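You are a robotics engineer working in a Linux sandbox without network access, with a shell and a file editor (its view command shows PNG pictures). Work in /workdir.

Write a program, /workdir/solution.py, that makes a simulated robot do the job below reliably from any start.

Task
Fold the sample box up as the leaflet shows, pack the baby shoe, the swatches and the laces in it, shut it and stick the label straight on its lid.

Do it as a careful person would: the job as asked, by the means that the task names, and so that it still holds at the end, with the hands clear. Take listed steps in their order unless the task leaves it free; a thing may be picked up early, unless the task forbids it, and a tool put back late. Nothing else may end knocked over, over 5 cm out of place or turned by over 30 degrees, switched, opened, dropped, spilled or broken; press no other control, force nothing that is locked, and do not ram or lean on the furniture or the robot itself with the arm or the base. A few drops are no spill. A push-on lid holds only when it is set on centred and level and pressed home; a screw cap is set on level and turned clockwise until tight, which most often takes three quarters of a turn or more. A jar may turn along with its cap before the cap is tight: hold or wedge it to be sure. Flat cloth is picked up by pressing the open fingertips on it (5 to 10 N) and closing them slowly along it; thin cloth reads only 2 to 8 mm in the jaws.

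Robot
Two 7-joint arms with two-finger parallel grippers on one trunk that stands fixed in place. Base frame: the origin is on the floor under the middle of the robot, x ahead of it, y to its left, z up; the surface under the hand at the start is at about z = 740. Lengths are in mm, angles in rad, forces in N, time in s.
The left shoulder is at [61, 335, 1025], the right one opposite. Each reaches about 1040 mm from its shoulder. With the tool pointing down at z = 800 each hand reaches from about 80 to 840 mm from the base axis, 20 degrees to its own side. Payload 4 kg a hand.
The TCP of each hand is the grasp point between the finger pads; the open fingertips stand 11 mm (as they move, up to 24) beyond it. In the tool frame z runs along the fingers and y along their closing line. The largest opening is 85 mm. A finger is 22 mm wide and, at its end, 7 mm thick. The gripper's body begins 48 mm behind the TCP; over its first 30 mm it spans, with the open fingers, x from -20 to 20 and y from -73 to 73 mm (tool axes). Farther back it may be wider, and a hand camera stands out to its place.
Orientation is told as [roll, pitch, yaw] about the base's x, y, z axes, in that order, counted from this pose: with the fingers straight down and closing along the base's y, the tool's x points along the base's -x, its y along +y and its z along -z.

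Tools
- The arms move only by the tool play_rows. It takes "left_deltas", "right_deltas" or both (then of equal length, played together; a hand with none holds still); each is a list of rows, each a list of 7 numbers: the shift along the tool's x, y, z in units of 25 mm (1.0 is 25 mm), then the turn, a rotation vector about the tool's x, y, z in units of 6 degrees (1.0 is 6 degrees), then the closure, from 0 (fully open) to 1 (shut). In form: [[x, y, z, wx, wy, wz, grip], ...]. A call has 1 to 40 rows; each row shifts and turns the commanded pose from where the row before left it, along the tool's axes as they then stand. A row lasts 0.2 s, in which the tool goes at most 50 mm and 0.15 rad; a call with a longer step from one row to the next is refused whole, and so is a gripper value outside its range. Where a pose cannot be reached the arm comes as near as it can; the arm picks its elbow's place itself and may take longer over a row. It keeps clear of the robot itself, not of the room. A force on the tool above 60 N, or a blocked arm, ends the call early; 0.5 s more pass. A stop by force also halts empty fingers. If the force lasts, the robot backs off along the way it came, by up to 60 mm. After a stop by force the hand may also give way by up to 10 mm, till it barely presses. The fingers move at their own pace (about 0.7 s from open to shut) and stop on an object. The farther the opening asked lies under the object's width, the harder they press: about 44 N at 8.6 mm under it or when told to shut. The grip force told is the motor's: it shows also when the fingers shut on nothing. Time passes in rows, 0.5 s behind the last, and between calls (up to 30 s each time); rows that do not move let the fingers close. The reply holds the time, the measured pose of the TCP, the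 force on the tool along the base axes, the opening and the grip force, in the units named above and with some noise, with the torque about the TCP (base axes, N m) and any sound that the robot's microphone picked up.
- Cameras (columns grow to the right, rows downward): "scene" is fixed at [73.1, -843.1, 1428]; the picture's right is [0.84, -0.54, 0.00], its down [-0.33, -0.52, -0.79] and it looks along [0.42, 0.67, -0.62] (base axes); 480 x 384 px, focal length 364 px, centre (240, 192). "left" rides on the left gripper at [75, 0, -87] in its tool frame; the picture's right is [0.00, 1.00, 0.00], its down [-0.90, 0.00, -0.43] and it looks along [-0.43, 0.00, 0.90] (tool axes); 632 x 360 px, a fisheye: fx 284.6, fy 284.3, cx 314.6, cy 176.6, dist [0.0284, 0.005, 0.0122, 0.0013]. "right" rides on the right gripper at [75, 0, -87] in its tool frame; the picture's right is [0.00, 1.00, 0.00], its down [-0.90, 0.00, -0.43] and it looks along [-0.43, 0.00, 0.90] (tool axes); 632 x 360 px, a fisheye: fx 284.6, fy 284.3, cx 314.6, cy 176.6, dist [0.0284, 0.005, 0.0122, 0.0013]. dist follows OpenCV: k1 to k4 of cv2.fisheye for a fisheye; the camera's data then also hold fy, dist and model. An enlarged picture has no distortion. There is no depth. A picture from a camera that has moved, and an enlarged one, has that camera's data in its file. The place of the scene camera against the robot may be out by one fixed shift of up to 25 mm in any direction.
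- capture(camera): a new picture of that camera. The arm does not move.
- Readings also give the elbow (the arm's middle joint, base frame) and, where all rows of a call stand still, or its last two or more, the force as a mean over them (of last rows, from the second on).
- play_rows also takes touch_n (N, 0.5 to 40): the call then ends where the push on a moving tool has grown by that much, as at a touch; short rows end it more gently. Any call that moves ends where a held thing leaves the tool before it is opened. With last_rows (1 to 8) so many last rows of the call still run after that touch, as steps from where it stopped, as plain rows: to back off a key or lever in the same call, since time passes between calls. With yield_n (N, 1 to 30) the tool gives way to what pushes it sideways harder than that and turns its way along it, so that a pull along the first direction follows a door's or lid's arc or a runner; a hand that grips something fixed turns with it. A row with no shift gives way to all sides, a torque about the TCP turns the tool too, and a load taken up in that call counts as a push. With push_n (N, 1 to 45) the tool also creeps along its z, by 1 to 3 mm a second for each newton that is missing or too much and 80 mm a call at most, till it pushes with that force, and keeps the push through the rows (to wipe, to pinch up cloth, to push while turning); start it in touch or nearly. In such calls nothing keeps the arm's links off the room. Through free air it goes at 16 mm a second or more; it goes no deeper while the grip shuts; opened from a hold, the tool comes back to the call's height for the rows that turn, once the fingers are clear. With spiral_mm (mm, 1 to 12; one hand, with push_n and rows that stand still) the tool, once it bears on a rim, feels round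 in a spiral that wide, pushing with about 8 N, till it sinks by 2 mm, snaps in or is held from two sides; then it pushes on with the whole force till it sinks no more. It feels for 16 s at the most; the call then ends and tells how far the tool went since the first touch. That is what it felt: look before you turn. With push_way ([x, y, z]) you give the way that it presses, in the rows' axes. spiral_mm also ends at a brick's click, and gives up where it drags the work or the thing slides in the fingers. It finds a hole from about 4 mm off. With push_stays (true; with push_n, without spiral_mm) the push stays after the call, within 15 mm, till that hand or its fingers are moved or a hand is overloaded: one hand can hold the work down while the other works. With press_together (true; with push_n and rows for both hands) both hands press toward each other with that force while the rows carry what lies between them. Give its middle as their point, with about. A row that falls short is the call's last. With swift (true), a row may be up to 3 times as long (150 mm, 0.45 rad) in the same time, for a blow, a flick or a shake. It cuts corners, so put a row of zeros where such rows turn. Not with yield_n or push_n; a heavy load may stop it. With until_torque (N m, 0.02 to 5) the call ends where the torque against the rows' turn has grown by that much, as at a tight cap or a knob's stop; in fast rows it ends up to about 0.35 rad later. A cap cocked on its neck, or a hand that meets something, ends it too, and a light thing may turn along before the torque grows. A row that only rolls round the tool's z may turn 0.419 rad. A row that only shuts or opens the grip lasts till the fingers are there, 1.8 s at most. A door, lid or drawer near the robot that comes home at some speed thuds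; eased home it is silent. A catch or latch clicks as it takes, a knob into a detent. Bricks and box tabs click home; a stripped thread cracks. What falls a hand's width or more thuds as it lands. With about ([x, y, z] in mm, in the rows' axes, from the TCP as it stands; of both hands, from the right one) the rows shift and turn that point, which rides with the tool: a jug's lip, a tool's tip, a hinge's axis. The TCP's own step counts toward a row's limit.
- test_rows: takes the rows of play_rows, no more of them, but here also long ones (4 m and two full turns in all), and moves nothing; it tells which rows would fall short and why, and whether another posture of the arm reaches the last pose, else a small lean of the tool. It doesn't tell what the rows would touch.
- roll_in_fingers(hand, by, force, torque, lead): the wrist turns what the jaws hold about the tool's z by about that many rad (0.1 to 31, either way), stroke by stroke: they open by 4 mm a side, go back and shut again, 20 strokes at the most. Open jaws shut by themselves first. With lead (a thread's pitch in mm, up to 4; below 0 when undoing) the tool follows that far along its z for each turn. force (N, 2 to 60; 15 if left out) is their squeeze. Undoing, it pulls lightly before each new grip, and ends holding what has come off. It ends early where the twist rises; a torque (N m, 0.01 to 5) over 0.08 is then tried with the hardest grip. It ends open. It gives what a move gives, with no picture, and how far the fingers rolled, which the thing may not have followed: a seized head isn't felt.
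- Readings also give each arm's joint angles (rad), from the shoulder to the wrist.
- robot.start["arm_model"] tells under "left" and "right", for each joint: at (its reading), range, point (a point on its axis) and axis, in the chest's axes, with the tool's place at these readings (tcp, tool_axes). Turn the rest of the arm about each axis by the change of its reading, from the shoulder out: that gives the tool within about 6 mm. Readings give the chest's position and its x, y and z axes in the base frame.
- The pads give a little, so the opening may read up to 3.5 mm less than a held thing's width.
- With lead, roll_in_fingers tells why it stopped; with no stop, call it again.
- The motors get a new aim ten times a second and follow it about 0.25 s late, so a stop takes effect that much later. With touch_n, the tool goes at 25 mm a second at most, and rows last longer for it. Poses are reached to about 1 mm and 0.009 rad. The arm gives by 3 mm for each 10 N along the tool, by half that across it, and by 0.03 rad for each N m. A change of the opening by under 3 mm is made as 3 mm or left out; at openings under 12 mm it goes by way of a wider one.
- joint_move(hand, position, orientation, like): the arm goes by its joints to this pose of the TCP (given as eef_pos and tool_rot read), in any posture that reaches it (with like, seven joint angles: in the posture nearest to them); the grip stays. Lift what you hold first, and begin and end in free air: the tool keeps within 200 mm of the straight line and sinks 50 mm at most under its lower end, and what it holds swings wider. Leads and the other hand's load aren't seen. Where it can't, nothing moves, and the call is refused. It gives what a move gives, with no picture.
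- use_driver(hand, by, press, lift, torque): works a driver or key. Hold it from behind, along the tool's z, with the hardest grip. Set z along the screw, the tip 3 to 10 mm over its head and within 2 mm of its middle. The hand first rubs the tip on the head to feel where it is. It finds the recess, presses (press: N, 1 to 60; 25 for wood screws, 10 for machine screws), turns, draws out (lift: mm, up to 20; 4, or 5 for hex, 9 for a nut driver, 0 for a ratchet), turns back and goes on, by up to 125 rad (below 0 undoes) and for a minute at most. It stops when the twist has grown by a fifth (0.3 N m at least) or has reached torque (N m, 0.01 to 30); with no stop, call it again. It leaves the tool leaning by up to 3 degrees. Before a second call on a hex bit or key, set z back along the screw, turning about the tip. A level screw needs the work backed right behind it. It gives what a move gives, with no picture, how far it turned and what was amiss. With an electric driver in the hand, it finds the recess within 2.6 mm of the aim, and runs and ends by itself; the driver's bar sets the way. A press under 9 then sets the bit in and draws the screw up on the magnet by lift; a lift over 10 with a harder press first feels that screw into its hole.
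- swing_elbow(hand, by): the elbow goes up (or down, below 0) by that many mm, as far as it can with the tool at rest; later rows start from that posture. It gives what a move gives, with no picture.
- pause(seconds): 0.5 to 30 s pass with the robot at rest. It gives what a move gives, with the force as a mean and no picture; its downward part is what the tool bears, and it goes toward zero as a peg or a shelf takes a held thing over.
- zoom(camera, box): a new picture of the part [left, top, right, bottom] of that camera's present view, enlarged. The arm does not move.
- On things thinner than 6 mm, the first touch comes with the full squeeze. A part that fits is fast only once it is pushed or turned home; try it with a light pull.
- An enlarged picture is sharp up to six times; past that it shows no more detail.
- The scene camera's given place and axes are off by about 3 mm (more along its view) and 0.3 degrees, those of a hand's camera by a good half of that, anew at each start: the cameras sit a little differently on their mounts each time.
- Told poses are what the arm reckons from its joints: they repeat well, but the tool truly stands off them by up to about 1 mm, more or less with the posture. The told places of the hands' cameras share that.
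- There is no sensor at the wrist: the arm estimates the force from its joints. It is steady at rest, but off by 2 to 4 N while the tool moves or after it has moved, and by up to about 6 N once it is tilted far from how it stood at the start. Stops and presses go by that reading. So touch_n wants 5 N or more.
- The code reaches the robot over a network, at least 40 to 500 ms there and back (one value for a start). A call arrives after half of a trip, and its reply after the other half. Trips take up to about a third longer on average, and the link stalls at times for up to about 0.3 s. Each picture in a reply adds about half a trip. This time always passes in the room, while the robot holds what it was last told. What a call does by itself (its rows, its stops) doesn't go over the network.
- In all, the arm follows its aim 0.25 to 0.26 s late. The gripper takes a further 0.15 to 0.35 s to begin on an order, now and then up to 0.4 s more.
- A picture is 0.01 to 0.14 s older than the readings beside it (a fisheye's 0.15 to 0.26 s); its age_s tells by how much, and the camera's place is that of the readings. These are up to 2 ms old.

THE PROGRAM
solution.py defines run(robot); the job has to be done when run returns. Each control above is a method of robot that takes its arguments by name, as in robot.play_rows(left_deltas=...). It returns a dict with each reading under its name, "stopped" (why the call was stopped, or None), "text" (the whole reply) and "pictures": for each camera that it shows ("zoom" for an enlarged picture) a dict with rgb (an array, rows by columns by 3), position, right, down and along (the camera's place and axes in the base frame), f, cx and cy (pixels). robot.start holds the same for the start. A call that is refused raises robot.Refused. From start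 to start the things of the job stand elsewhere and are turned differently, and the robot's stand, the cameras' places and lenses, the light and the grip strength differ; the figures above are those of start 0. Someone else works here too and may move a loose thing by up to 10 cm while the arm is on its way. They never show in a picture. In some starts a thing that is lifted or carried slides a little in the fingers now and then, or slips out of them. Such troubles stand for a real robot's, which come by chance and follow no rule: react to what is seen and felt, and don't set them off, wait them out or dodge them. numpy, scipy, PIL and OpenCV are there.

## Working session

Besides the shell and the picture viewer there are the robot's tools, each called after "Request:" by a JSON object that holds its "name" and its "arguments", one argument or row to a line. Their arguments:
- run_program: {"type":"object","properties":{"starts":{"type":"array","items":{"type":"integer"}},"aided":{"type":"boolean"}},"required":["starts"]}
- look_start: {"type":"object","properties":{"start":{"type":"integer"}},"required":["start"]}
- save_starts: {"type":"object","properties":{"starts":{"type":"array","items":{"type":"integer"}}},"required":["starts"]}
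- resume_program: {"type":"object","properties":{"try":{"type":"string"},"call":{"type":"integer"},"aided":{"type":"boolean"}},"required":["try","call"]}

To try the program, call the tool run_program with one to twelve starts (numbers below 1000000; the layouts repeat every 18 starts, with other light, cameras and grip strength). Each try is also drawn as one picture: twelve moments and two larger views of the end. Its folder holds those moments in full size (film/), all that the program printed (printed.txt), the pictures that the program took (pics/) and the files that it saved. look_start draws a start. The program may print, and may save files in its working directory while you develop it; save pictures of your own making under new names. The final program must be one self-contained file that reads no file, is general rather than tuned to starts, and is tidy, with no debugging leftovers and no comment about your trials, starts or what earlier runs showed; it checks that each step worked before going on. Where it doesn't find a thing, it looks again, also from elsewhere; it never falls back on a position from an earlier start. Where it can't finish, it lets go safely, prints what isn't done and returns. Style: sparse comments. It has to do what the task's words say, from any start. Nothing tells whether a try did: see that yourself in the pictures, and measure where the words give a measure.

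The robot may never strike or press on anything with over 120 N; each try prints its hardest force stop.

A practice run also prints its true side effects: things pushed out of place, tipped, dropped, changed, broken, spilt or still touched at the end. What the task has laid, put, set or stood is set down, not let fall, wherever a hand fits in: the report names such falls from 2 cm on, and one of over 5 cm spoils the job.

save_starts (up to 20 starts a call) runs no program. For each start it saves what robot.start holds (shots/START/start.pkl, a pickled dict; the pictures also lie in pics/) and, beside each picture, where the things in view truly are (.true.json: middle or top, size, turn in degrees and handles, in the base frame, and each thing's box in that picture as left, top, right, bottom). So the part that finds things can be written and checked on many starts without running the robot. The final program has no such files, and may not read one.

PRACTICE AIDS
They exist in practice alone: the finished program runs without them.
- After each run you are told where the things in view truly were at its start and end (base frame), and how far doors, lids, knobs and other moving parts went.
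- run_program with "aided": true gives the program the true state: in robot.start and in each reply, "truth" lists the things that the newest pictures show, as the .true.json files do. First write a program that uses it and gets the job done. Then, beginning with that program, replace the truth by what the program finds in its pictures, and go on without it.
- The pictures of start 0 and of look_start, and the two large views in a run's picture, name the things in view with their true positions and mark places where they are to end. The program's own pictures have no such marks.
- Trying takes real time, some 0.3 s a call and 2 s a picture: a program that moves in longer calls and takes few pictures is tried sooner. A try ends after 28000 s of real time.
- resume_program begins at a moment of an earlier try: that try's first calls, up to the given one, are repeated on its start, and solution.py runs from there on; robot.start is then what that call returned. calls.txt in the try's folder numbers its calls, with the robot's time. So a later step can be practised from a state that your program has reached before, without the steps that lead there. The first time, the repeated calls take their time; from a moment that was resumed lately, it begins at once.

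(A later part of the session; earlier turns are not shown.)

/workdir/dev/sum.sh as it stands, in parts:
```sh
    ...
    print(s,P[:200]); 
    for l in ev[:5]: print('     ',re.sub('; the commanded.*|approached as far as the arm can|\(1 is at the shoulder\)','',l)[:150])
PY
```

```bash
cd /workdir; sed -n 9,62p runs/095_start516/log.txt | sed 's/ e[-0-9]* j[-0-9,|]*//g; s/; the commanded.*//' | cut -c1-190
```

```text
   place -11.81 460.00 -10.00 0 
   blank (530.4,59.0,9.2) 30 121 97 T(532,60,9)
front at 0 t30 box2,1,-0/0
push -2.9 t33 r[-135.1 -31.1 0.4] d[7 -1 0] f[-10 1 2] l[10.3 -24.7 5.1] d[-11 3 -17] f[4 -0 23] box2,1,-0/0
peeled t37 r[-80.5 -30.7 63.5] d[1 -1 -1] f[-3 -1 2] box2,1,-0/0 F80
front at 39 t42 box2,1,-0/0 F42
pinched 64 t47 r[-81.8 -49.5 40.5] d[-1 -0 -0] f[1 1 1] w2.8 box2,1,-0/0 F63
lid t60 r[-95.5 -49.8 335.0] d[-1 -0 -0] f[1 -2 0] w2.8 l[220.0 61.9 190.2] d[0 0 1] f[0 -0 -8] w3.2 box-3,1,0/22 F20
carried t64 r[-58.7 -38.7 170.2] d[-1 -1 -1] f[-2 1 2] w4.1 l[152.5 72.1 321.8] d[-2 -0 0] f[4 -2 -9] w3.2 box-18,12,1/25 F139 B24 Lid3 RFe-4
carried t77 r[-64.0 -49.7 114.4] d[0 -0 -0] f[-1 -1 -3] w3.2 l[111.2 62.7 243.9] d[-1 -1 -0] f[3 2 -5] w3.2 box-1,0,0/2 F93 B70 RFe-1
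carried t79 r[-70.8 -50.1 45.0] d[-1 0 -1] f[-0 -2 4] w3.2 l[18.2 61.5 174.1] d[-0 1 -1] f[4 1 -4] w3.2 box0,0,0/1 F81 B103
carried t82 r[-74.3 -49.4 44.1] d[-0 -1 -1] f[-0 -1 4] w3.2 l[-2.5 62.1 161.6] d[0 -0 -6] f[-1 4 5] w4.3 box0,1,0/0 F77 B128 Lid-24
carried t87 r[-57.7 -50.0 44.8] d[1 -0 -1] f[-2 1 3] w3.2 l[138.9 62.7 152.0] d[-1 -1 -1] f[4 -1 -3] w3.2 box-3,0,1/0 F101 B84 Lid-34
carried t88 r[-63.7 -49.9 45.5] d[-0 -0 -1] f[-1 -1 4] w3.2 l[107.2 62.0 171.1] d[0 0 1] f[1 -1 -8] w3.2 box-1,0,0/0 F91 B86 Lid-18
   spot shape 0.7 0.81 (458.6,-10.8,0.0) T(459,-10,0)
box t98 box0,1,-0/0 B91 Lid-27
ear t108 r[-46.6 -46.3 13.5] d[-0 0 1] f[3 -0 1] box0,1,-0/0 F78 B109 Lid-56 RFe170
ear t116 r[40.8 -59.4 20.5] d[6 13 -6] f[-16 -30 24] box-19,47,-13/0 B94 Lid-42 RFe94 RBe9 LW6 RW-78
held t127 l[73.9 60.3 173.5] d[-0 2 -13] f[0 1 16] w3.6 box-12,2,-2/0 B87 Lid-6 RBe1 LW2
   spot shape 1.1 0.72 (435.6,-10.1,1.0) T(447,-9,-2)
box t130 box11,1,-3/0 RW-42
pushed back t137 r[-51.1 -0.1 7.3] d[2 0 1] f[-5 -2 2] l[96.7 58.6 170.4] d[1 1 -10] f[-3 3 10] w4.1 box27,-1,-1/2 F92 B104 Lid-23 LW-0
   spot shape 0.7 0.72 (480.3,-12.9,-0.9) T(481,-12,0)
box t146 box1,1,1/0 B130 Lid-55
behind 0.00 1.00 t146 box1,1,1/0
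push -5.6 t150 r[-0.5 -235.0 0.3] d[-0 4 -1] f[0 -7 4] l[49.7 64.6 152.0] d[1 0 -5] f[-2 1 2] w3.2 box18,5,-1/0 B135 Lid-53 RBe-1 LW2
peeled t154 r[0.5 -173.7 62.6] d[-2 1 -4] f[0 -3 10] box19,7,-2/0 LBe-2 RT9 RI76
hem t158 r[0.7 -184.6 41.9] d[-1 -2 -1] f[2 2 3] w2.8 box22,2,-0/0 RI54
let go t163 r[-0.1 -157.3 142.4] d[0 -1 -1] f[1 -0 -0] w40.0 box22,2,-0/0 RO31 RT5 RI35
astride t168 r[29.4 -97.5 86.5] d[-1 4 -3] f[2 -11 10] w68.0 box24,8,-0/0 RBe-58 RO62 RT9 RI56 RW-90
 !! t171 stopped in row 13 (right hand): the held thing left the tool
level t172 r[35.5 -92.6 62.3] d[-8 10 -12] f[2 -24 29] w65.2 box24,17,-1/0 Lid-57 LBe-7 RBe-55 RO57 RT7 RI71
 !! t174 stopped in row 3 (right hand): the held thing left the tool
 !! t175 stopped in row 3 (right hand): the held thing left the tool
 !! t176 stopped in row 1 (right hand): the held thing left the tool
down t177 r[42.7 -97.4 64.4] d[-15 10 -26] f[7 -25 50] w64.4 box27,20,-0/0 RT5 RI78
outside 1.00 clicks 0 t189 box26,6,1/0 B138 Lid-55 RI47 RW-56
astride t194 r[29.3 -99.1 86.7] d[-1 5 -3] f[0 -12 10] w65.9 box28,11,1/0 RT8 RI67 RW-90
 !! t198 stopped in row 13 (right hand): the held thing left the tool
level t199 r[33.9 -89.5 59.5] d[-6 7 -9] f[3 -18 22] w72.0 box28,16,-0/0 B140 Lid-57 RI74
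down t201 r[37.4 -94.4 61.7] d[-9 7 -23] f[1 -23 45] w72.0 box28,16,-0/0 LBe-10 RBe-57 RT4 RI78 RW-128
outside 1.00 clicks 0 t212 box26,5,1/0 B137 Lid-54 LBe-4 RI47 RW-71
astride t218 r[30.1 -99.6 86.5] d[-2 6 -3] f[1 -14 10] w66.4 box28,10,1/0 RT9 RI67 RW-90
 !! t221 stopped in row 13 (right hand): the held thing left the tool
level t222 r[34.7 -89.3 58.7] d[-7 7 -9] f[4 -17 22] w70.4 box29,17,-0/0 B140 Lid-57 RT6 RI75 RW-118
 !! t224 stopped in row 3 (right hand): the held thing left the tool
 !! t225 stopped in row 3 (right hand): the held thing left the tool
 !! t227 stopped in row 1 (right hand): the held thing left the tool
 !! t229 stopped in row 1 (right hand): the held thing left the tool
 !! t231 stopped in row 1 (right hand): the held thing left the tool
 !! t232 stopped in row 1 (right hand): the held thing left the tool
 !! t234 stopped in row 1 (right hand): the held thing left the tool
 !! t236 stopped in row 1 (right hand): the held thing left the tool
 !! t237 stopped in row 1 (right hand): the held thing left the tool
```

View /workdir/runs/095_start516/film.png

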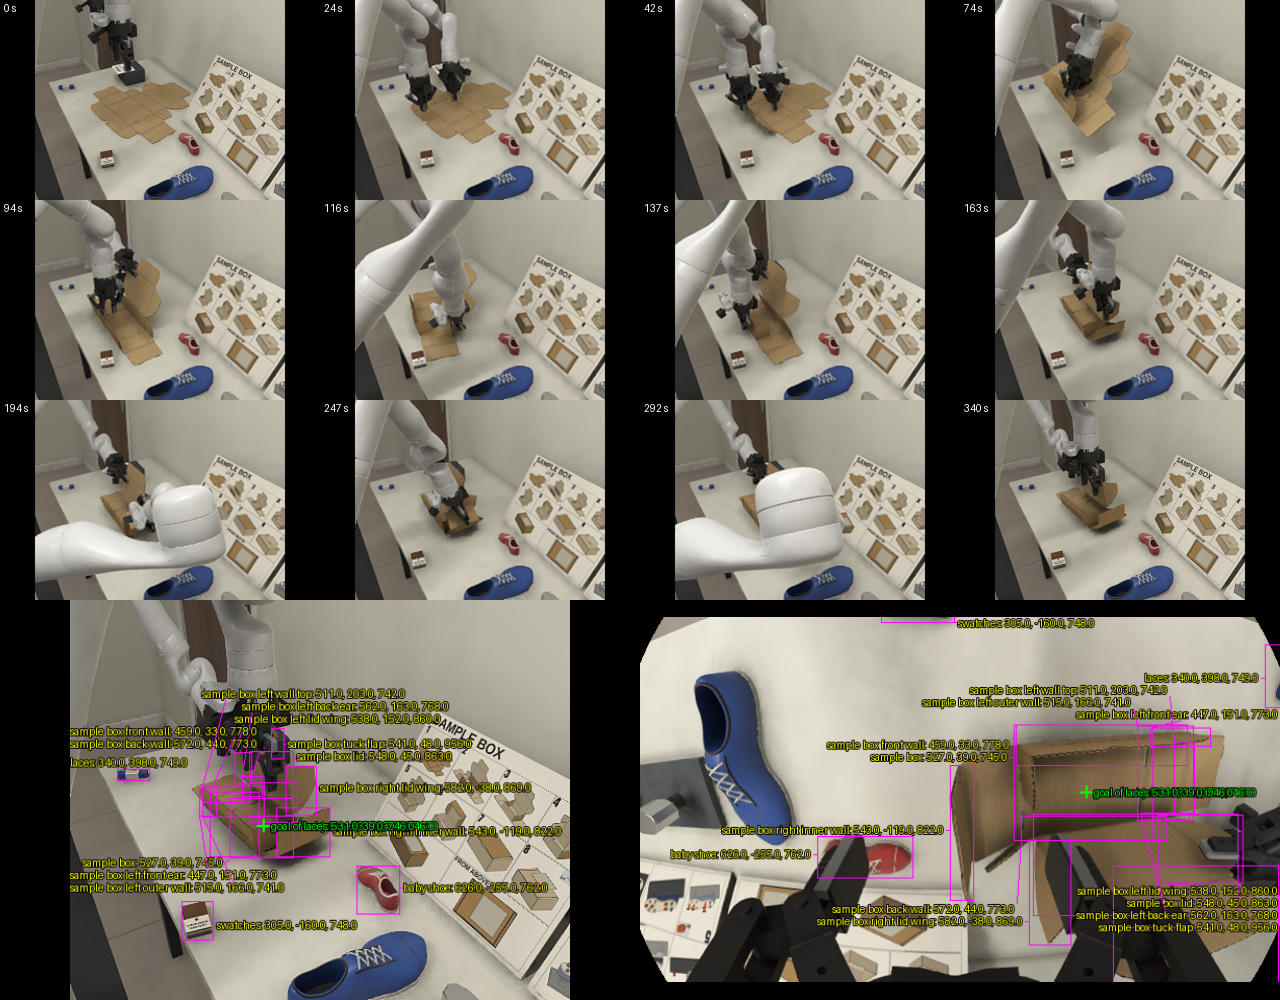

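```bash
cd /workdir; ls; wc -l src/*; cat src/a_core.py
```

```text
__pycache__
dev
pics
runs
shots
solution.py
src
src_048
start0
tmp
  373 src/a_core.py
  267 src/b_see.py
  115 src/c_plan.py
  359 src/d_fold.py
  284 src/e_pack.py
  129 src/f_label.py
   80 src/z_dbg.py
 1607 total
"""Folds the sample box, packs the baby shoe, the swatches and the laces, shuts it and labels it.

Lengths are in mm, angles in degrees and forces in N. In the frame of the box, u points from the front wall to
the lid's hinge, v to the left and w up from the table.
"""
import math
import re
from contextlib import suppress

import cv2
import numpy as np
from scipy.optimize import least_squares
from scipy.spatial.transform import Rotation as Rot

TABLE = 740.0
CARD = 2.8
LID = 68.6
L, R = 1, -1
NAME = {L: 'left', R: 'right'}
DOWN = np.diag([-1.0, 1.0, -1.0])


class Trouble(Exception):
    pass


class Bump(Trouble):
    pass


# ---------------------------------------------------------------- geometry
def V(*a):
    return np.array(a, float)


def unit(v):
    return np.asarray(v, float) / np.linalg.norm(v)


def cs(deg):
    return V(math.cos(math.radians(deg)), math.sin(math.radians(deg)))


def turn(axis, deg):
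    return cv2.Rodrigues(np.asarray(axis, float) * math.radians(deg))[0]


def rz(deg):
    return turn((0, 0, 1), deg)


def rotvec(M):
    return np.degrees(Rot.from_matrix(M).as_rotvec())


def wrap(deg, period=360.0):
    return (deg + period / 2) % period - period / 2


def span(a, b, step):
    """Even steps from a to b, without a."""
    return np.linspace(a, b, int(np.linalg.norm(b - a) / step) + 2)[1:]


def rect(u0, u1, v0, v1):
    return V((u0, v0), (u1, v0), (u1, v1), (u0, v1))


def mirrored(half):
    return V(*[(u, -v) for u, v in half], *half[::-1])


# A hand pose is [x, y, z, yaw, lean_x, lean_y, gap]: the point between the fingertips, the turn about the tool's
# axis, the way the wrist leans from the vertical, and the opening.
def tcp(q):
    M = tool_axes(q)
    return q[:3] - M[:, 2] * tip_length(q[6]), M


def tip_length(gap):
    return float(np.interp(gap, [0, 21, 42, 64, 85], [23.8, 23.5, 21.6, 17.6, 10.8]))


def tool_axes(q):
    return turn((-q[5], q[4], 0), 1) @ rz(q[3]) @ DOWN


def posed(tip, M, gap, near):
    """The hand pose with the tool axes M, its yaw counted nearest to `near`."""
    up = -M[:, 2]
    side = np.hypot(*up[:2])
    lean = up[:2] / max(side, 1e-9) * math.degrees(math.atan2(side, up[2]))
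    flat = turn((-lean[1], lean[0], 0), -1) @ M @ DOWN
    return V(*tip, near + wrap(math.degrees(math.atan2(flat[1, 0], flat[0, 0])) - near), *lean, gap)


def shifted(q, d=(0, 0, 0), gap=None):
    q = q.copy()
    q[:3] += d
    if gap is not None:
        q[6] = gap
    return q


def raised(q, dz, gap=None):
    return shifted(q, (0, 0, dz), gap)


def at_least(q, w):
    return raised(q, max(0, TABLE + w - q[2]))


def backed(q, d, gap=None):
    return shifted(q, -tool_axes(q)[:, 2] * d, gap)


def turned(q, deg):
    return V(*q[:3], q[3] + deg, *(rz(deg)[:2, :2] @ q[4:6]), q[6])


def shoulder(h):
    return V(60, h * 332, 1025)


def wrist(h, q):
    """The way from the shoulder to the wrist."""
    return backed(q, 333)[:3] - shoulder(h)


def reach(h, q):
    return np.linalg.norm(wrist(h, q))


class Frame:
    """A place on the table. Hand poses are written for the left side (s = L) and mirrored for the right."""

    def __init__(self, x, y, yaw, z=TABLE):
        self.o, self.yaw, self.M = V(x, y, z), yaw, rz(yaw)

    def at(self, *p):
        return self.o + self.M @ V(*p)

    def local(self, p):
        return (np.asarray(p) - self.o) @ self.M

    def moved(self, du, dv, yaw=0.0, dw=0.0):
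        return Frame(*self.at(du, dv, 0)[:2], self.yaw + yaw, self.o[2] + dw)

    def toward(self, F, share):
        return Frame(*(self.o + (F.o - self.o) * share)[:2], self.yaw + (F.yaw - self.yaw) * share)

    def near(self, F, mm, deg, period=360.0):
        return np.linalg.norm(F.o - self.o) < mm and abs(wrap(F.yaw - self.yaw, period)) < deg

    def tilted(self, lift, pitch):
        """The same frame lifted, with its far end raised about the front crease."""
        F = self.moved(0, 0)
        F.M = self.M @ turn((0, -1, 0), pitch)
        F.o = self.at(-64, 0, lift) + F.M @ V(64, 0, 0)
        return F

    def pose(self, s, u, v, w, yaw=0.0, lu=0.0, lv=0.0, gap=0.0):
        return V(*self.at(u, s * v, w), self.yaw + s * yaw, *(self.M @ V(lu, s * lv, 0))[:2], gap)

    def grip(self, s, tip, up, camera, gap, yaw):
        """The hand pose with the wrist toward `up` and the camera on the side `camera`."""
        m = V(1, s, 1)
        z, x = -self.M @ (unit(up) * m), self.M @ (unit(camera) * m)
        return posed(self.at(*(tip * m)), np.column_stack([x, np.cross(z, x), z]), gap, self.yaw + s * yaw)


def aside(h, yaw, gap=0.0):
    """A waiting pose at the hand's own side."""
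    return Frame(0, 0, 0).pose(h, 505, 330, 220, yaw, 0, 45, gap)


# ---------------------------------------------------------------- arms
class Arms:
    def __init__(self, robot):
        self.robot, self.last = robot, robot.start
        self.cast = {h: colour_cast(self.last['pictures'][NAME[h]]) for h in NAME}
        self.mount = dict.fromkeys(NAME, np.zeros(6))
        self.clicks = self.strain = 0
        self.aim = {}
        for h in NAME:
            roll = math.degrees(self.read(h, 'joint angles')[6])
            self.aim[h] = V(0, 0, 0, h * (150 - roll), 0, 0, self.width(h) if self.width(h) > 4 else 0)
            self.settle(h)

    def take(self, reply):
        self.last = reply
        self.clicks += ' '.join(re.findall('heard:.*', reply['text'])).count('click')

    def read(self, h, key):
        return self.last[NAME[h] + '_' + key]

    def force(self, h):
        return V(*self.read(h, 'wrist_force'))

    def width(self, h):
        return min(85.0, self.read(h, 'gripper_width'))

    def holds(self, h):
        return self.aim[h][6] == 0 and self.width(h) > 1.5

    def pose(self, h):
        M = Rot.from_euler('xyz', self.read(h, 'tool_rot')).as_matrix() @ DOWN
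        gap = self.aim[h][6]
        return posed(V(*self.read(h, 'eef_pos')) + M[:, 2] * tip_length(gap), M, gap, self.aim[h][3])

    def settle(self, h):
        self.aim[h] = self.pose(h)

    @staticmethod
    def steps(a, b, speed, spin):
        n = 1
        while True:
            ends = [tcp(a + (b - a) * i / n) for i in range(n + 1)]
            need = max(max(np.linalg.norm(q - p) / speed, np.linalg.norm(rotvec(M.T @ N)) / spin)
                       for (p, M), (q, N) in zip(ends, ends[1:]))
            if need <= 1.001 and abs(b[3] - a[3]) < 90 * n:
                return n
            n = max(n + 1, math.ceil(n * need - 0.01))

    def rows(self, h, way, counts):
        """Each row with the pose at which it ends."""
        q, out = self.aim[h], []
        p, M = tcp(q)
        for goal, n in zip(way, counts):
            for i in range(1, n + 1):
                mid = q + (goal - q) * i / n
                p1, M1 = tcp(mid)
                row = [*(p1 - p) @ M / 25, *rotvec(M.T @ M1) / 6, 1 - goal[6] / 85]
                out.append(([float(x) for x in row], mid))
                p, M = p1, M1
            q = goal
        return out

    def go(self, ways, speed=40.0, spin=8.0, wait=0, abreast=False, **options):
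        """Moves the hands through their poses at `speed` mm and `spin` degrees a row; False after a touch or a loss."""
        counts = {h: [self.steps(a, b, speed, spin) for a, b in zip([self.aim[h], *way], way)] for h, way in ways.items()}
        if abreast:
            counts = dict.fromkeys(ways, np.max(list(counts.values()), 0))
        rows = {h: self.rows(h, way, counts[h]) for h, way in ways.items()}
        n = max(map(len, rows.values())) + wait
        for r in rows.values():
            r += [([0.0] * 6 + r[-1][0][6:], r[-1][1])] * (n - len(r))
        held = [h for h in ways if self.holds(h)]
        for i in range(0, n, 40):
            self.take(self.robot.play_rows(**{NAME[h] + '_deltas': [x[0] for x in r[i:i + 40]] for h, r in rows.items()}, **options))
            trace(self)
            why = self.last['stopped'] or ''.join(re.findall(r'\w+ hand out of reach.*', self.last['text'])[:1])
            if why:
                return self.recover(why, {h: r[i:] for h, r in rows.items()}, held, options)
            for h, r in rows.items():
                self.aim[h] = r[min(n, i + 40) - 1][1]
        self.strain = 0
        return True

    def recover(self, why, rows, held, options):
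        """Takes up the poses after a call that ended early, and goes on where nothing was hit or lost."""
        row = re.search(r'row (\d+)', why)
        done, culprit = int(row.group(1)) - 1 if row else 0, L if 'left hand' in why else R
        rest = {h: [shifted(q, gap=85 * (1 - x[6])) for x, q in rows[h][done:]] if h in rows else [self.aim[h]] for h in NAME}
        for h, way in rest.items():
            self.aim[h] = way[0]
        for h in NAME if self.last['stopped'] else [culprit]:
            self.settle(h)
        if 'as was asked' in why:
            return False
        if 'left the tool' in why:
            if culprit in held and self.aim[culprit][6] == 0:
                self.pause(1)
                if not self.holds(culprit):
                    return False
        elif 'out of reach' in why and self.strain < 6:
            self.lift_elbow(culprit, 30)
            self.strain += 1
            if self.strain > 1 and len(rest[culprit]) == 1 and np.linalg.norm((rest[culprit][0] - self.aim[culprit])[:3]) < 20:
                self.strain = 0
                return True
            rest = {h: way[min(self.strain, len(way) - 1):] for h, way in rest.items()}
        else:
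            if -culprit not in rows:
                self.move(-culprit, *rest[-culprit])
            raise Bump(why)
        return self.go(rest, 46, 8.5, **options)

    def slant(self, h):
        """How far the elbow stands beside its highest place."""
        return (self.read(h, 'elbow') - shoulder(h)) @ unit(np.cross((0, 0, h), wrist(h, self.aim[h])))

    def lift_elbow(self, h, slack):
        before = math.inf
        while slack < abs(self.slant(h)) < before - 10:
            before = abs(self.slant(h))
            self.take(self.robot.swing_elbow(hand=NAME[h], by=300))
            note('elbow', NAME[h], before, self.slant(h), np.degrees(self.read(h, 'joint angles')).round(), self.last['text'].split('\n')[0][:150])

    def unwind(self):
        """Brings empty arms whose shoulder or wrist stands the other way round into their usual posture."""
        for h in NAME:
            if max(abs(np.degrees(self.read(h, 'joint angles'))[[0, 2, 4]])) < 110:
                continue
            note('unwind', np.degrees(self.read(h, 'joint angles')).round())
            q = V(390, h * 330, 1080, self.aim[h][3], 0, 0, self.aim[h][6])
            with suppress(Bump):
                self.travel({h: q}, 290)
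            if self.pose(h)[2] > TABLE + 250:
                q[3] = h * 150
                p, M = tcp(q)
                with suppress(self.robot.Refused):
                    self.take(self.robot.joint_move(hand=NAME[h], position=p.tolist(), like=[0, 0.1, 0, 1.5, 0, 1.5, 0],
                                                    orientation=Rot.from_matrix(M @ DOWN).as_euler('xyz').tolist()))
                    self.aim[h] = q
                self.settle(h)
            note('unwound', np.degrees(self.read(h, 'joint angles')).round())

    def move(self, h, *way, **options):
        return self.go({h: way}, **options)

    def travel(self, goals, w):
        """Up, across at the height w or more, and down to the goals in free air."""
        self.go({h: [at_least(self.aim[h], w), at_least(q, w), q] for h, q in goals.items()}, 45, 8.4)
        for h in goals:
            if not self.holds(-h):
                self.lift_elbow(h, 110)
            self.settle(h)

    def jaws(self, h, gap):
        """Sets the opening while the hand stays where it is."""
        self.move(h, backed(self.aim[h], tip_length(self.aim[h][6]) - tip_length(gap), gap), wait=2)

    def shut(self, h, q):
        self.move(h, shifted(q, gap=0), wait=3)
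        return self.holds(h)

    def bear(self, h, n):
        """Lowers or lifts the hand till it bears down with the force n."""
        for _ in range(3):
            more = n - self.force(h)[2]
            if abs(more) < 3:
                break
            self.move(h, raised(self.aim[h], -np.clip(0.5 * more, -10, 8)), speed=5)

    def press(self, h, q, n, sideways=(0, 0, 0)):
        self.move(h, q, pushing(h, q, V(*sideways) + (0, 0, -n)), speed=7)

    def let_go(self, *hands):
        """Sets down what the hands hold, opens them and lifts them."""
        for h in hands:
            self.settle(h)
        holding = [h for h in hands if self.holds(h)]
        if holding:
            depth = min(self.aim[h][2] for h in holding) - TABLE - 4
            self.go({h: [raised(self.aim[h], -depth)] for h in holding}, 10, touch_n=8)
        self.go({h: [shifted(self.aim[h], gap=min(85, self.width(h) + 20))] for h in hands}, wait=2)
        self.go({h: [backed(self.aim[h], 50), at_least(backed(self.aim[h], 50), 160)] for h in hands}, 20)

    def pause(self, seconds):
        self.take(self.robot.pause(seconds=seconds))

    def look(self, *hands):
        self.pause(0.5)
        return [View(seen(self.robot.capture(camera=NAME[h]))['pictures'][NAME[h]], h, self.cast[h], self.mount[h]) for h in hands]


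def pushing(h, q, force):
    """The aim at which the springy arm holds its fingertip at q with that force."""
    r, z = V(q[0] - 60, q[1] - h * 330, 0) / 1000, V(0, 0, 1)
    side = np.cross(z, r)
    give = np.diag([0.7, 0.7, 0.3 + 1.05 * r @ r]) + 0.9 * np.outer(side, side) + 0.48 * (np.outer(r, z) + np.outer(z, r))
    return shifted(q, give @ np.asarray(force, float))
```

```bash
cd /workdir; cat src/d_fold.py
```

```text
# ---------------------------------------------------------------- folding the front and the back wall
class Crease:
    """Fingertip poses in the plane across a crease; e points from the crease out along the flat flap."""

    def __init__(self, B, s, at, e, yaw):
        self.B, self.s, self.at, self.e, self.yaw = B, s, V(*at), V(*e), yaw
        self.out = B.M @ V(e[0], s * e[1], 0)

    def tip(self, x, w, gap=0.0):
        return self.B.pose(self.s, *(self.at + self.e * x), w, self.yaw, gap=gap)

    def corner(self, a, r):
        """The fingertip's corner on the edge of a flap that is r long and raised by a."""
        c, sn = cs(a)
        return self.tip(r * c + 1.4 * sn + 6.5, 1.4 + r * sn - 1.4 * c)

    def vector(self, a, radial, along):
        c, sn = cs(a)
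        return self.out * (radial * c - along * sn) + V(0, 0, radial * sn + along * c)


def peel(A, C, length, squeeze, lift, end):
    """Pushes on the edge of a flat flap and takes it up along its arc by friction."""
    h = C.s
    A.move(h, C.tip(length + 7, 70), raised(C.corner(0, length + 7), 8))
    for extra in range(3):
        down = pushing(h, C.corner(0, length + 7 + 3 * extra), (0, 0, -4 - 2 * extra))
        with suppress(Bump):
            A.move(h, raised(down, 9), down, down, pushing(h, C.corner(0, length), C.vector(0, -squeeze(0), -3 - extra)), speed=6)
        off = (A.pose(h) - C.corner(0, length))[:3]
        log(A, 'push %.1f' % (off @ C.out), [h, -h], C.B)
        if off[2] < 1.6 and off @ C.out < 5:
            break
        A.move(h, raised(A.pose(h), 8))
    length += np.clip(off @ C.out, -6, 4)
    angles = [0, *span(0, 20, 5.1), 20, *span(20, end, 8.5)]
    A.move(h, *(pushing(h, C.corner(a, length), C.vector(a, -squeeze(a), lift * min(1, a / 14) - 0.5)) for a in angles))
    log(A, 'peeled', [h], C.B)


def push_up(A, C, length, start, end):
    """Raises a flap that stands at `start` or somewhat higher with the side of the finger."""
    beside_edge = lambda a, off=0: C.tip(length * cs(a)[0] + 11.5 + off, max(1, length * cs(a)[1] - 8))
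    push = lambda a, lift: pushing(C.s, beside_edge(a), V(0, 0, lift) - np.interp(a, (20, 60), (12, 6)) * C.out)
    A.move(C.s, C.tip(length + 24, 70), raised(beside_edge(start, 12), 10), speed=30)
    A.move(C.s, beside_edge(start, 12), push(start, 0), speed=6)
    A.move(C.s, *(push(a, 2) for a in span(start, end, 8.5)))
    log(A, 'pushed up', [C.s], C.B)


def front_angle(view, B, v):
    """The least angle by which the front wall stands up, as seen from over its edge."""
    line = lambda c, s: [(-64 - 64 * c, d - v, CARD + 64 * s) for d in range(20, 91, 5)]
    return next((a for a in range(0, 60, 3) if share(view, 'card', B, line(*cs(a))) > 0.4), 60)


def front_grip(B, a, gap=0.0, r=43.0, out=0.0):
    """The right hand's pinch on the front wall, raised by a."""
    c, s = cs(a)
    return B.grip(R, V(-64 - r * c - out * s, 50, 1.4 + r * s - out * c), V(-c, 0, s), (0, -1, 0), gap, 90)


def lid_grip(B, a, gap=0.0, bend=0.0):
    """The left hand's pinch on the lid from its side, with the back wall raised by a."""
    wall, e, v = V(cs(a)[0], 0, cs(a)[1]), V(cs(a + bend)[0], 0, cs(a + bend)[1]), V(0, 1, 0)
    c, s = cs(80)
    return B.grip(L, V(64, 62, 1.4) + 68.3 * wall + 110 * e, c * e + s * v, c * v - s * e, gap, 270)


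def raise_front(A, B, edge):
    """Raises the front wall and takes hold of it; gives the blank's frame, or None where it has moved or was missed."""
    # The wall is pushed away from the place where its edge crosses the table's.
    v = max((30, 50, 68), key=lambda v: min(abs(B.at(-133.5, -v, 0)[0] - edge), 12) - v / 30)
    place = lambda B: (B.pose(L, 10, 5 - v, CARD + 2.8, 180, 14, 25), Crease(B, R, (-64, v), (-1, 0), 90))
    hold, C = place(B)
    A.travel({L: raised(hold, 50), R: C.tip(75, 80)}, 80)
    views = A.look(L, R)
    note('blank', fit_edges(views, B, FLAT, 6)[0], v, *(len(edge_marks(view, B, FLAT, 6)[0]) for view in views))
    if min(len(edge_marks(view, B, FLAT, 6)[0]) for view in views) < 25:
        return None
    B = fit_edges(views, B, FLAT, 6)[0]
    hold, C = place(B)
    A.travel({L: raised(hold, 6), R: C.tip(75, 80)}, 0)
    A.press(L, hold, 26, 6 * C.out)
    for attempt in range(4):
        start = front_angle(*A.look(R), B, v)
        log(A, 'front at %d' % start, [], B)
        if start >= 30:
            break
        # A wall that slipped off the finger looks flat, but stands too high to be peeled.
        if start > 6 or attempt % 2:
            push_up(A, C, 67.5, start, 78)
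        else:
            peel(A, C, 67.5, lambda a: 13 - a / 14, 3.5, 82)
        A.pause(2)
        A.move(R, C.tip(75, 80))
    a = next((a for a in range(64, 86, 2) if reach(R, front_grip(B, a)) > 275), 86)
    catch = front_grip(B, a, 80, 33, max(0, 68 * cs(a - 36)[1] - 34))
    A.move(R, backed(catch, 55), catch, speed=25)
    A.move(R, front_grip(B, a, 44, 38), speed=10, wait=1)
    caught = A.shut(R, front_grip(B, a)) and A.width(R) < 4.4
    log(A, 'pinched %d' % a, [R], B)
    if not caught:
        A.jaws(R, 30)
        A.move(R, backed(A.aim[R], 50))
    A.move(L, backed(hold, 60), aside(L, 220))
    return B if caught else None


def raise_back(A, B, D):
    """Lifts the blank by its front wall, creases both walls in the air and lands it at D; False where it was lost."""
    E = Frame(445, 0, 0)
    air = E.tilted(305, -16)
    a = 90 - np.hypot(*A.aim[R][4:6])
    A.go({R: [front_grip(B.tilted(150, 0), a), front_grip(B.toward(E, 0.7).tilted(240, 0), a - 12), front_grip(air, 25)],
          L: [backed(lid_grip(air, 0, 85), 100)]}, 35)
    air = E.tilted(305, -21)
    for a in (-2, -14, 10, -2):
        if not A.holds(R):
            return False
        A.move(L, backed(lid_grip(air, a, 85), 90), lid_grip(air, a, 85), speed=30)
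        A.move(L, lid_grip(air, a), speed=10, wait=3)
        log(A, 'lid', [R, L], E)
        if A.holds(L):
            break
        A.jaws(L, 85)
        A.move(L, backed(A.aim[L], 90))

    # Share of the way to D, lift, pitch, front wall, back wall, lid; then the rows to get there and the rest in seconds.
    now = (0, 305, -21, 20, a, 0)
    for *then, rows, rest in ((0, 130, 25, 143, 25, 0, 16, 10), (1, 70, 0, 90, 75, 0, 10, 0), (1, 0, 0, 80, 105, 0, 7, 0),
                              (1, 0, 0, 76, 138, -40, 8, 2), (1, 0, 0, 100, 90, -42, 8, 0), (1, 0, 0, 90, 88, -20, 3, 0)):
        if not (A.holds(L) and A.holds(R)):
            return False
        path = [(E.toward(D, t).tilted(lift, pitch), *angles) for t, lift, pitch, *angles in np.linspace(now, then, rows + 1)[1:]]
        A.go({R: [front_grip(F, f) for F, f, _, _ in path], L: [lid_grip(F, b, 0, lid) for F, _, b, lid in path]}, 35, abreast=True)
        log(A, 'carried', [R, L], D)
        if rest:
            A.pause(rest)
        now = then
    A.bear(L, 15)
    A.jaws(R, 30)
    A.move(R, backed(A.aim[R], 60))
    return A.holds(L)


# ---------------------------------------------------------------- folding the sides
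def find_box(A, h, B, shape, v=25.0):
    """Looks down on the box from its front, and again from other places till its shape shows."""
    for du, dv, dw in ((0, 0, 0), (-25, 30, 40), (-40, 90, 90), (-60, 0, 110)):
        A.travel({h: B.pose(h, -30 + du, v + dv, 175 + dw, gap=60)}, 140)
        view, = A.look(h)
        F = spot_shape(view, B, shape, 110 + dw)
        if F is not None and B.near(F, 25, 8):
            log(A, 'box', [], F)
            return F, view
        B = F or B
    if F is None:
        raise Trouble('the box does not look as it should')
    return F, view


def ear_pose(B, s, end, a):
    """The fingertip behind the front (-1) or the back (1) ear, turned in by a."""
    c, sn = cs(a)
    off = 1.4 + 11 * abs(c) + 6 * max(sn, 0)
    return B.pose(s, end * (66 - 46 * sn + off * c), 90 + 46 * c + off * sn, np.interp(a, (0, 150), (24, 14)),
                  0, -2 - 12 * end * min(a / 90, 1), 25)


def fold_ear(A, B, s, end, slant=0):
    """Sweeps an ear right round, so that it springs back no farther than square; its wall may slant outward."""
    behind = B.pose(s, (90 + 0.8 * slant) * end - 3, 139, 26, 8, (slant - 8) * end, 25)
    A.move(s, backed(behind, 65), behind, *(ear_pose(B, s, end, a) for a in span(-10, 172, 20)), speed=30, wait=10)
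    log(A, 'ear', [s], B)
    A.move(s, ear_pose(B, s, end, 130), ear_pose(B, s, end, 90), B.pose(s, end * 5, 120, 30, 0, -4 * end, 25),
           B.pose(s, 0, 160, 90, 0, 0, 25))


def erect_front(A, B):
    way = [B.pose(R, u, 55, w, 0, 0, 10) for u, w in ((-60, 110), (-110, 95), (-105, 45), (-74, 45), (-86, 45))]
    A.move(R, *way[:4], speed=30, wait=3)
    A.move(R, way[4], speed=5)
    A.move(R, way[1])


def push_back(A, B, d):
    """Pushes a box that has slid forward back under the lid that the left hand holds, so that the back wall stands upright."""
    way = [B.pose(R, u, 0, w, 0, 0, 10) for u, w in ((-60, 110), (-110, 95), (-100, 8), (d - 72, 8))]
    A.move(R, *way[:3], speed=30)
    A.move(R, way[3], speed=5, wait=3)
    log(A, 'pushed back', [R, L], B)
    A.bear(L, 18)
    A.move(R, way[2], way[1], speed=15)


def hem_grip(B, s, outer, inner, gap=0.0):
    """The pinch on the inner wall, with the outer and the inner wall at these angles to the table."""
    hem = V(93.3, 1.4) + 68 * cs(outer) + 6.8 * cs(0.85 * outer + 0.15 * inner)
    return B.pose(s, 0, *(hem + 43 * cs(inner)), 0, 0, 90 - inner, gap)


def lift_side(A, B, s):
    """Creases the inner and the outer wall of a side and leaves them half raised."""
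    C = Crease(B, s, (0, 168.1), (0, 1), 0)
    for attempt in range(4):
        if attempt % 2:
            push_up(A, C, 66, 0, 84)
        else:
            peel(A, C, 66, lambda a: 11 - a / 20, 2.5, 92)
        A.move(s, C.tip(45, 80), backed(hem_grip(B, s, 0, 64, 72), 45), hem_grip(B, s, 0, 64, 72), speed=25)
        caught = A.shut(s, hem_grip(B, s, 0, 64))
        log(A, 'hem', [s], B)
        if caught:
            A.move(s, *(hem_grip(B, s, a, 64 + a / 2) for a in span(0, 76, 15)), speed=20)
            A.move(s, hem_grip(B, s, 45, 82), hem_grip(B, s, 45, 82, 40), backed(hem_grip(B, s, 45, 82, 40), 45), speed=20)
            log(A, 'let go', [s], B)
            return
        A.move(s, backed(A.aim[s], 45))
    raise Trouble('the %s side does not come up' % NAME[s])


def astride(B, s, v, w, lean, gap):
    """Jaws across the side wall, leaning outward by `lean`, and toward the robot to keep the hand off the lid."""
    (c, sn), up, front = cs(np.interp(lean, (0, 48), (20, 6))), V(0, *cs(90 - lean)), V(-1, 0, 0)
    return B.grip(s, V(28, v, w) + (11 * sn - 0.8) * up, c * up + sn * front, c * front - sn * up, gap, 0)


def straddle(B, s, outer, inner, d, lean, gap=None):
    """The inner fingertip on the inner wall, d from the hem, and the outer one against the outer wall."""
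    c, sn = cs(lean)
    tip = V(93.3, 1.4) + 68 * cs(outer) + 6.8 * cs(outer + 10) + d * cs(inner) + 1.4 * cs(inner - 90)
    if gap is None:
        n = cs(outer - 90)
        gap = (2 - (tip - (93.3, 1.4)) @ n) / (V(c, -sn) @ n)
    return astride(B, s, *(tip + gap / 2 * V(c, -sn)), lean, gap)


def roll_side(A, B, s):
    """Rolls the inner wall over the ears and presses its tabs into their slots."""
    P = lambda *poses: [straddle(B, s, *p) for p in poses]
    A.move(s, astride(B, s, 215, 130, 25, 40), astride(B, s, 205, 72, 42, 40))
    A.move(s, *P((40, 82, 34, 45, 40), (58, 104, 34, 45, 45), (74, 122, 38, 48, 55), (80, 138, 45, 48, 62)), speed=15)
    log(A, 'astride', [s], B)
    A.move(s, *P((83, 152, 45, 45), (84, 166, 44, 40), (84, 180, 42, 32), (85, 200, 41, 22), (86, 220, 40, 12)), speed=6, spin=4)
    log(A, 'level', [s], B)
    A.move(s, *P((88, 240, 40, 4), (90, 255, 42, 0)), speed=5, spin=4)
    log(A, 'down', [s], B)
    if A.force(s)[2] < 24:
        # The inner finger lays the wall against the ears; a firm grip would take up the push that is meant for the tabs.
        for v, gap in ((97, 12), (95, 11), (98, 12), (90, 10)):
            A.move(s, astride(B, s, 87.5, 15, 0, 15), astride(B, s, 89.5, 9, 0, 15), speed=4)
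            A.move(s, astride(B, s, 91, 9, 0, gap), wait=2)
            A.move(s, astride(B, s, v, 9, 0, gap), speed=2)
            A.bear(s, 25)
            A.bear(s, 42)
            log(A, 'pressed', [s], B)
            A.jaws(s, 15)
            log(A, 'loose', [s], B)
            if A.clicks >= 2:
                break
    A.move(s, astride(B, s, 90, 40, 0, 15), speed=10)
    A.jaws(s, 30)
    A.move(s, astride(B, s, 90, 100, 0, 30))


def fold_side(A, B, s):
    """Folds the ears and the double wall of one side while the other hand holds the box down."""
    B, _ = find_box(A, s, B, FLAP[s], 165)
    A.bear(-s, 18)
    for end in (-1, 1):
        fold_ear(A, B, s, end)
    if s == R:
        erect_front(A, B)
        A.move(L, raised(lid_grip(B, 93, 0, -10), -8), speed=15)
        A.bear(L, 18)
        log(A, 'held', [L], B)
    held = B
    for slant in (15, 28, None):
        B, view = find_box(A, s, B, FLAP[s], 185)
        slid = -held.local(B.o)[0]
        if s == R and slid > 5:
            push_back(A, B, slid)
            B, view = find_box(A, s, B.moved(slid, 0), FLAP[s], 185)
        behind = [(u, s * v, 0) for u in range(76, 97, 4) for v in range(104, 145, 4)]
        card, bare = (share(view, colour, B, behind) for colour in ('card', 'pale'))
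        log(A, 'behind %.2f %.2f' % (card, bare), [], B)
        if card < 0.1 + bare / 2:
            break
        if slant is None:
            raise Trouble('the %s back ear does not fold in' % NAME[s])
        fold_ear(A, B, s, 1, slant)
    lift_side(A, B, s)
    A.clicks = 0
    for attempt in range(6):
        try:
            roll_side(A, B, s)
        except Bump:
            A.let_go(s)
        A.travel({s: B.pose(s, -20, 110, 175, gap=60)}, 110)
        view, = A.look(s)
        outside = share(view, 'card', B, [(u, s * v, 45) for u in range(-40, 21, 10) for v in (108, 114, 120)])
        log(A, 'outside %.2f clicks %d' % (outside, A.clicks), [], B)
        if outside > 0.3:
            A.clicks = 0
        elif A.clicks >= 2:
            return B
        elif attempt > 2:
            print('The %s side stands, but its tabs were not both heard to click.' % NAME[s])
            return B
    raise Trouble('the %s side does not lock' % NAME[s])


def hold_wall(A, B, h):
    """Takes a finished side wall and holds the box down by it."""
    A.move(h, B.pose(h, -10, 90, 100, gap=34))
    A.move(h, B.pose(h, -10, 90, 48, gap=34), speed=20)
    if not A.shut(h, A.aim[h]):
        raise Trouble('the %s wall is not between the fingers' % NAME[h])
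    A.bear(h, 20)
    log(A, 'wall held', [R, L], B)


def slide_box(A, B, W, h):
    """Slides the box from B to W by the wall that the hand holds, and lets go of it."""
    A.move(-h, lane(B, -h, 0, 60))
    A.bear(h, 2)
    A.move(h, W.pose(h, *(B.local(A.aim[h][:3]) * (1, h, 1))), speed=20, spin=4)
    A.jaws(h, 34)
    A.move(h, raised(A.aim[h], 70))
    return W


def lean_lid(A, B):
    """The left hand bends the lid back, out of the hands' way, and lets go of it."""
    A.settle(L) if abs(A.force(L)[2]) < 6 else A.bear(L, 0)
    A.move(L, *(lid_grip(B, 88, 0, b) for b in (-20, -35, -50)), speed=20, wait=8)
    A.move(L, lid_grip(B, 88, 0, -25), lid_grip(B, 88, 50, -25), backed(lid_grip(B, 88, 50, -25), 100))
    A.move(L, B.pose(L, 20, 220, 200, 150, 0, 30, 60))


def fold_box(A, table):
    for _ in range(5):
        B = table.survey(A)
        D = table.folding_place()
        with suppress(Bump):
            B = raise_front(A, B, table.edge)
            if B is not None and raise_back(A, B, D):
                break
        A.let_go(L, R)
    else:
        raise Trouble('the front and the back wall do not come up')
    B = fold_side(A, D, R)
    hold_wall(A, B, R)
    lean_lid(A, B)
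    B = fold_side(A, B, L)
    return slide_box(A, B, table.packing_place(B), R)
```

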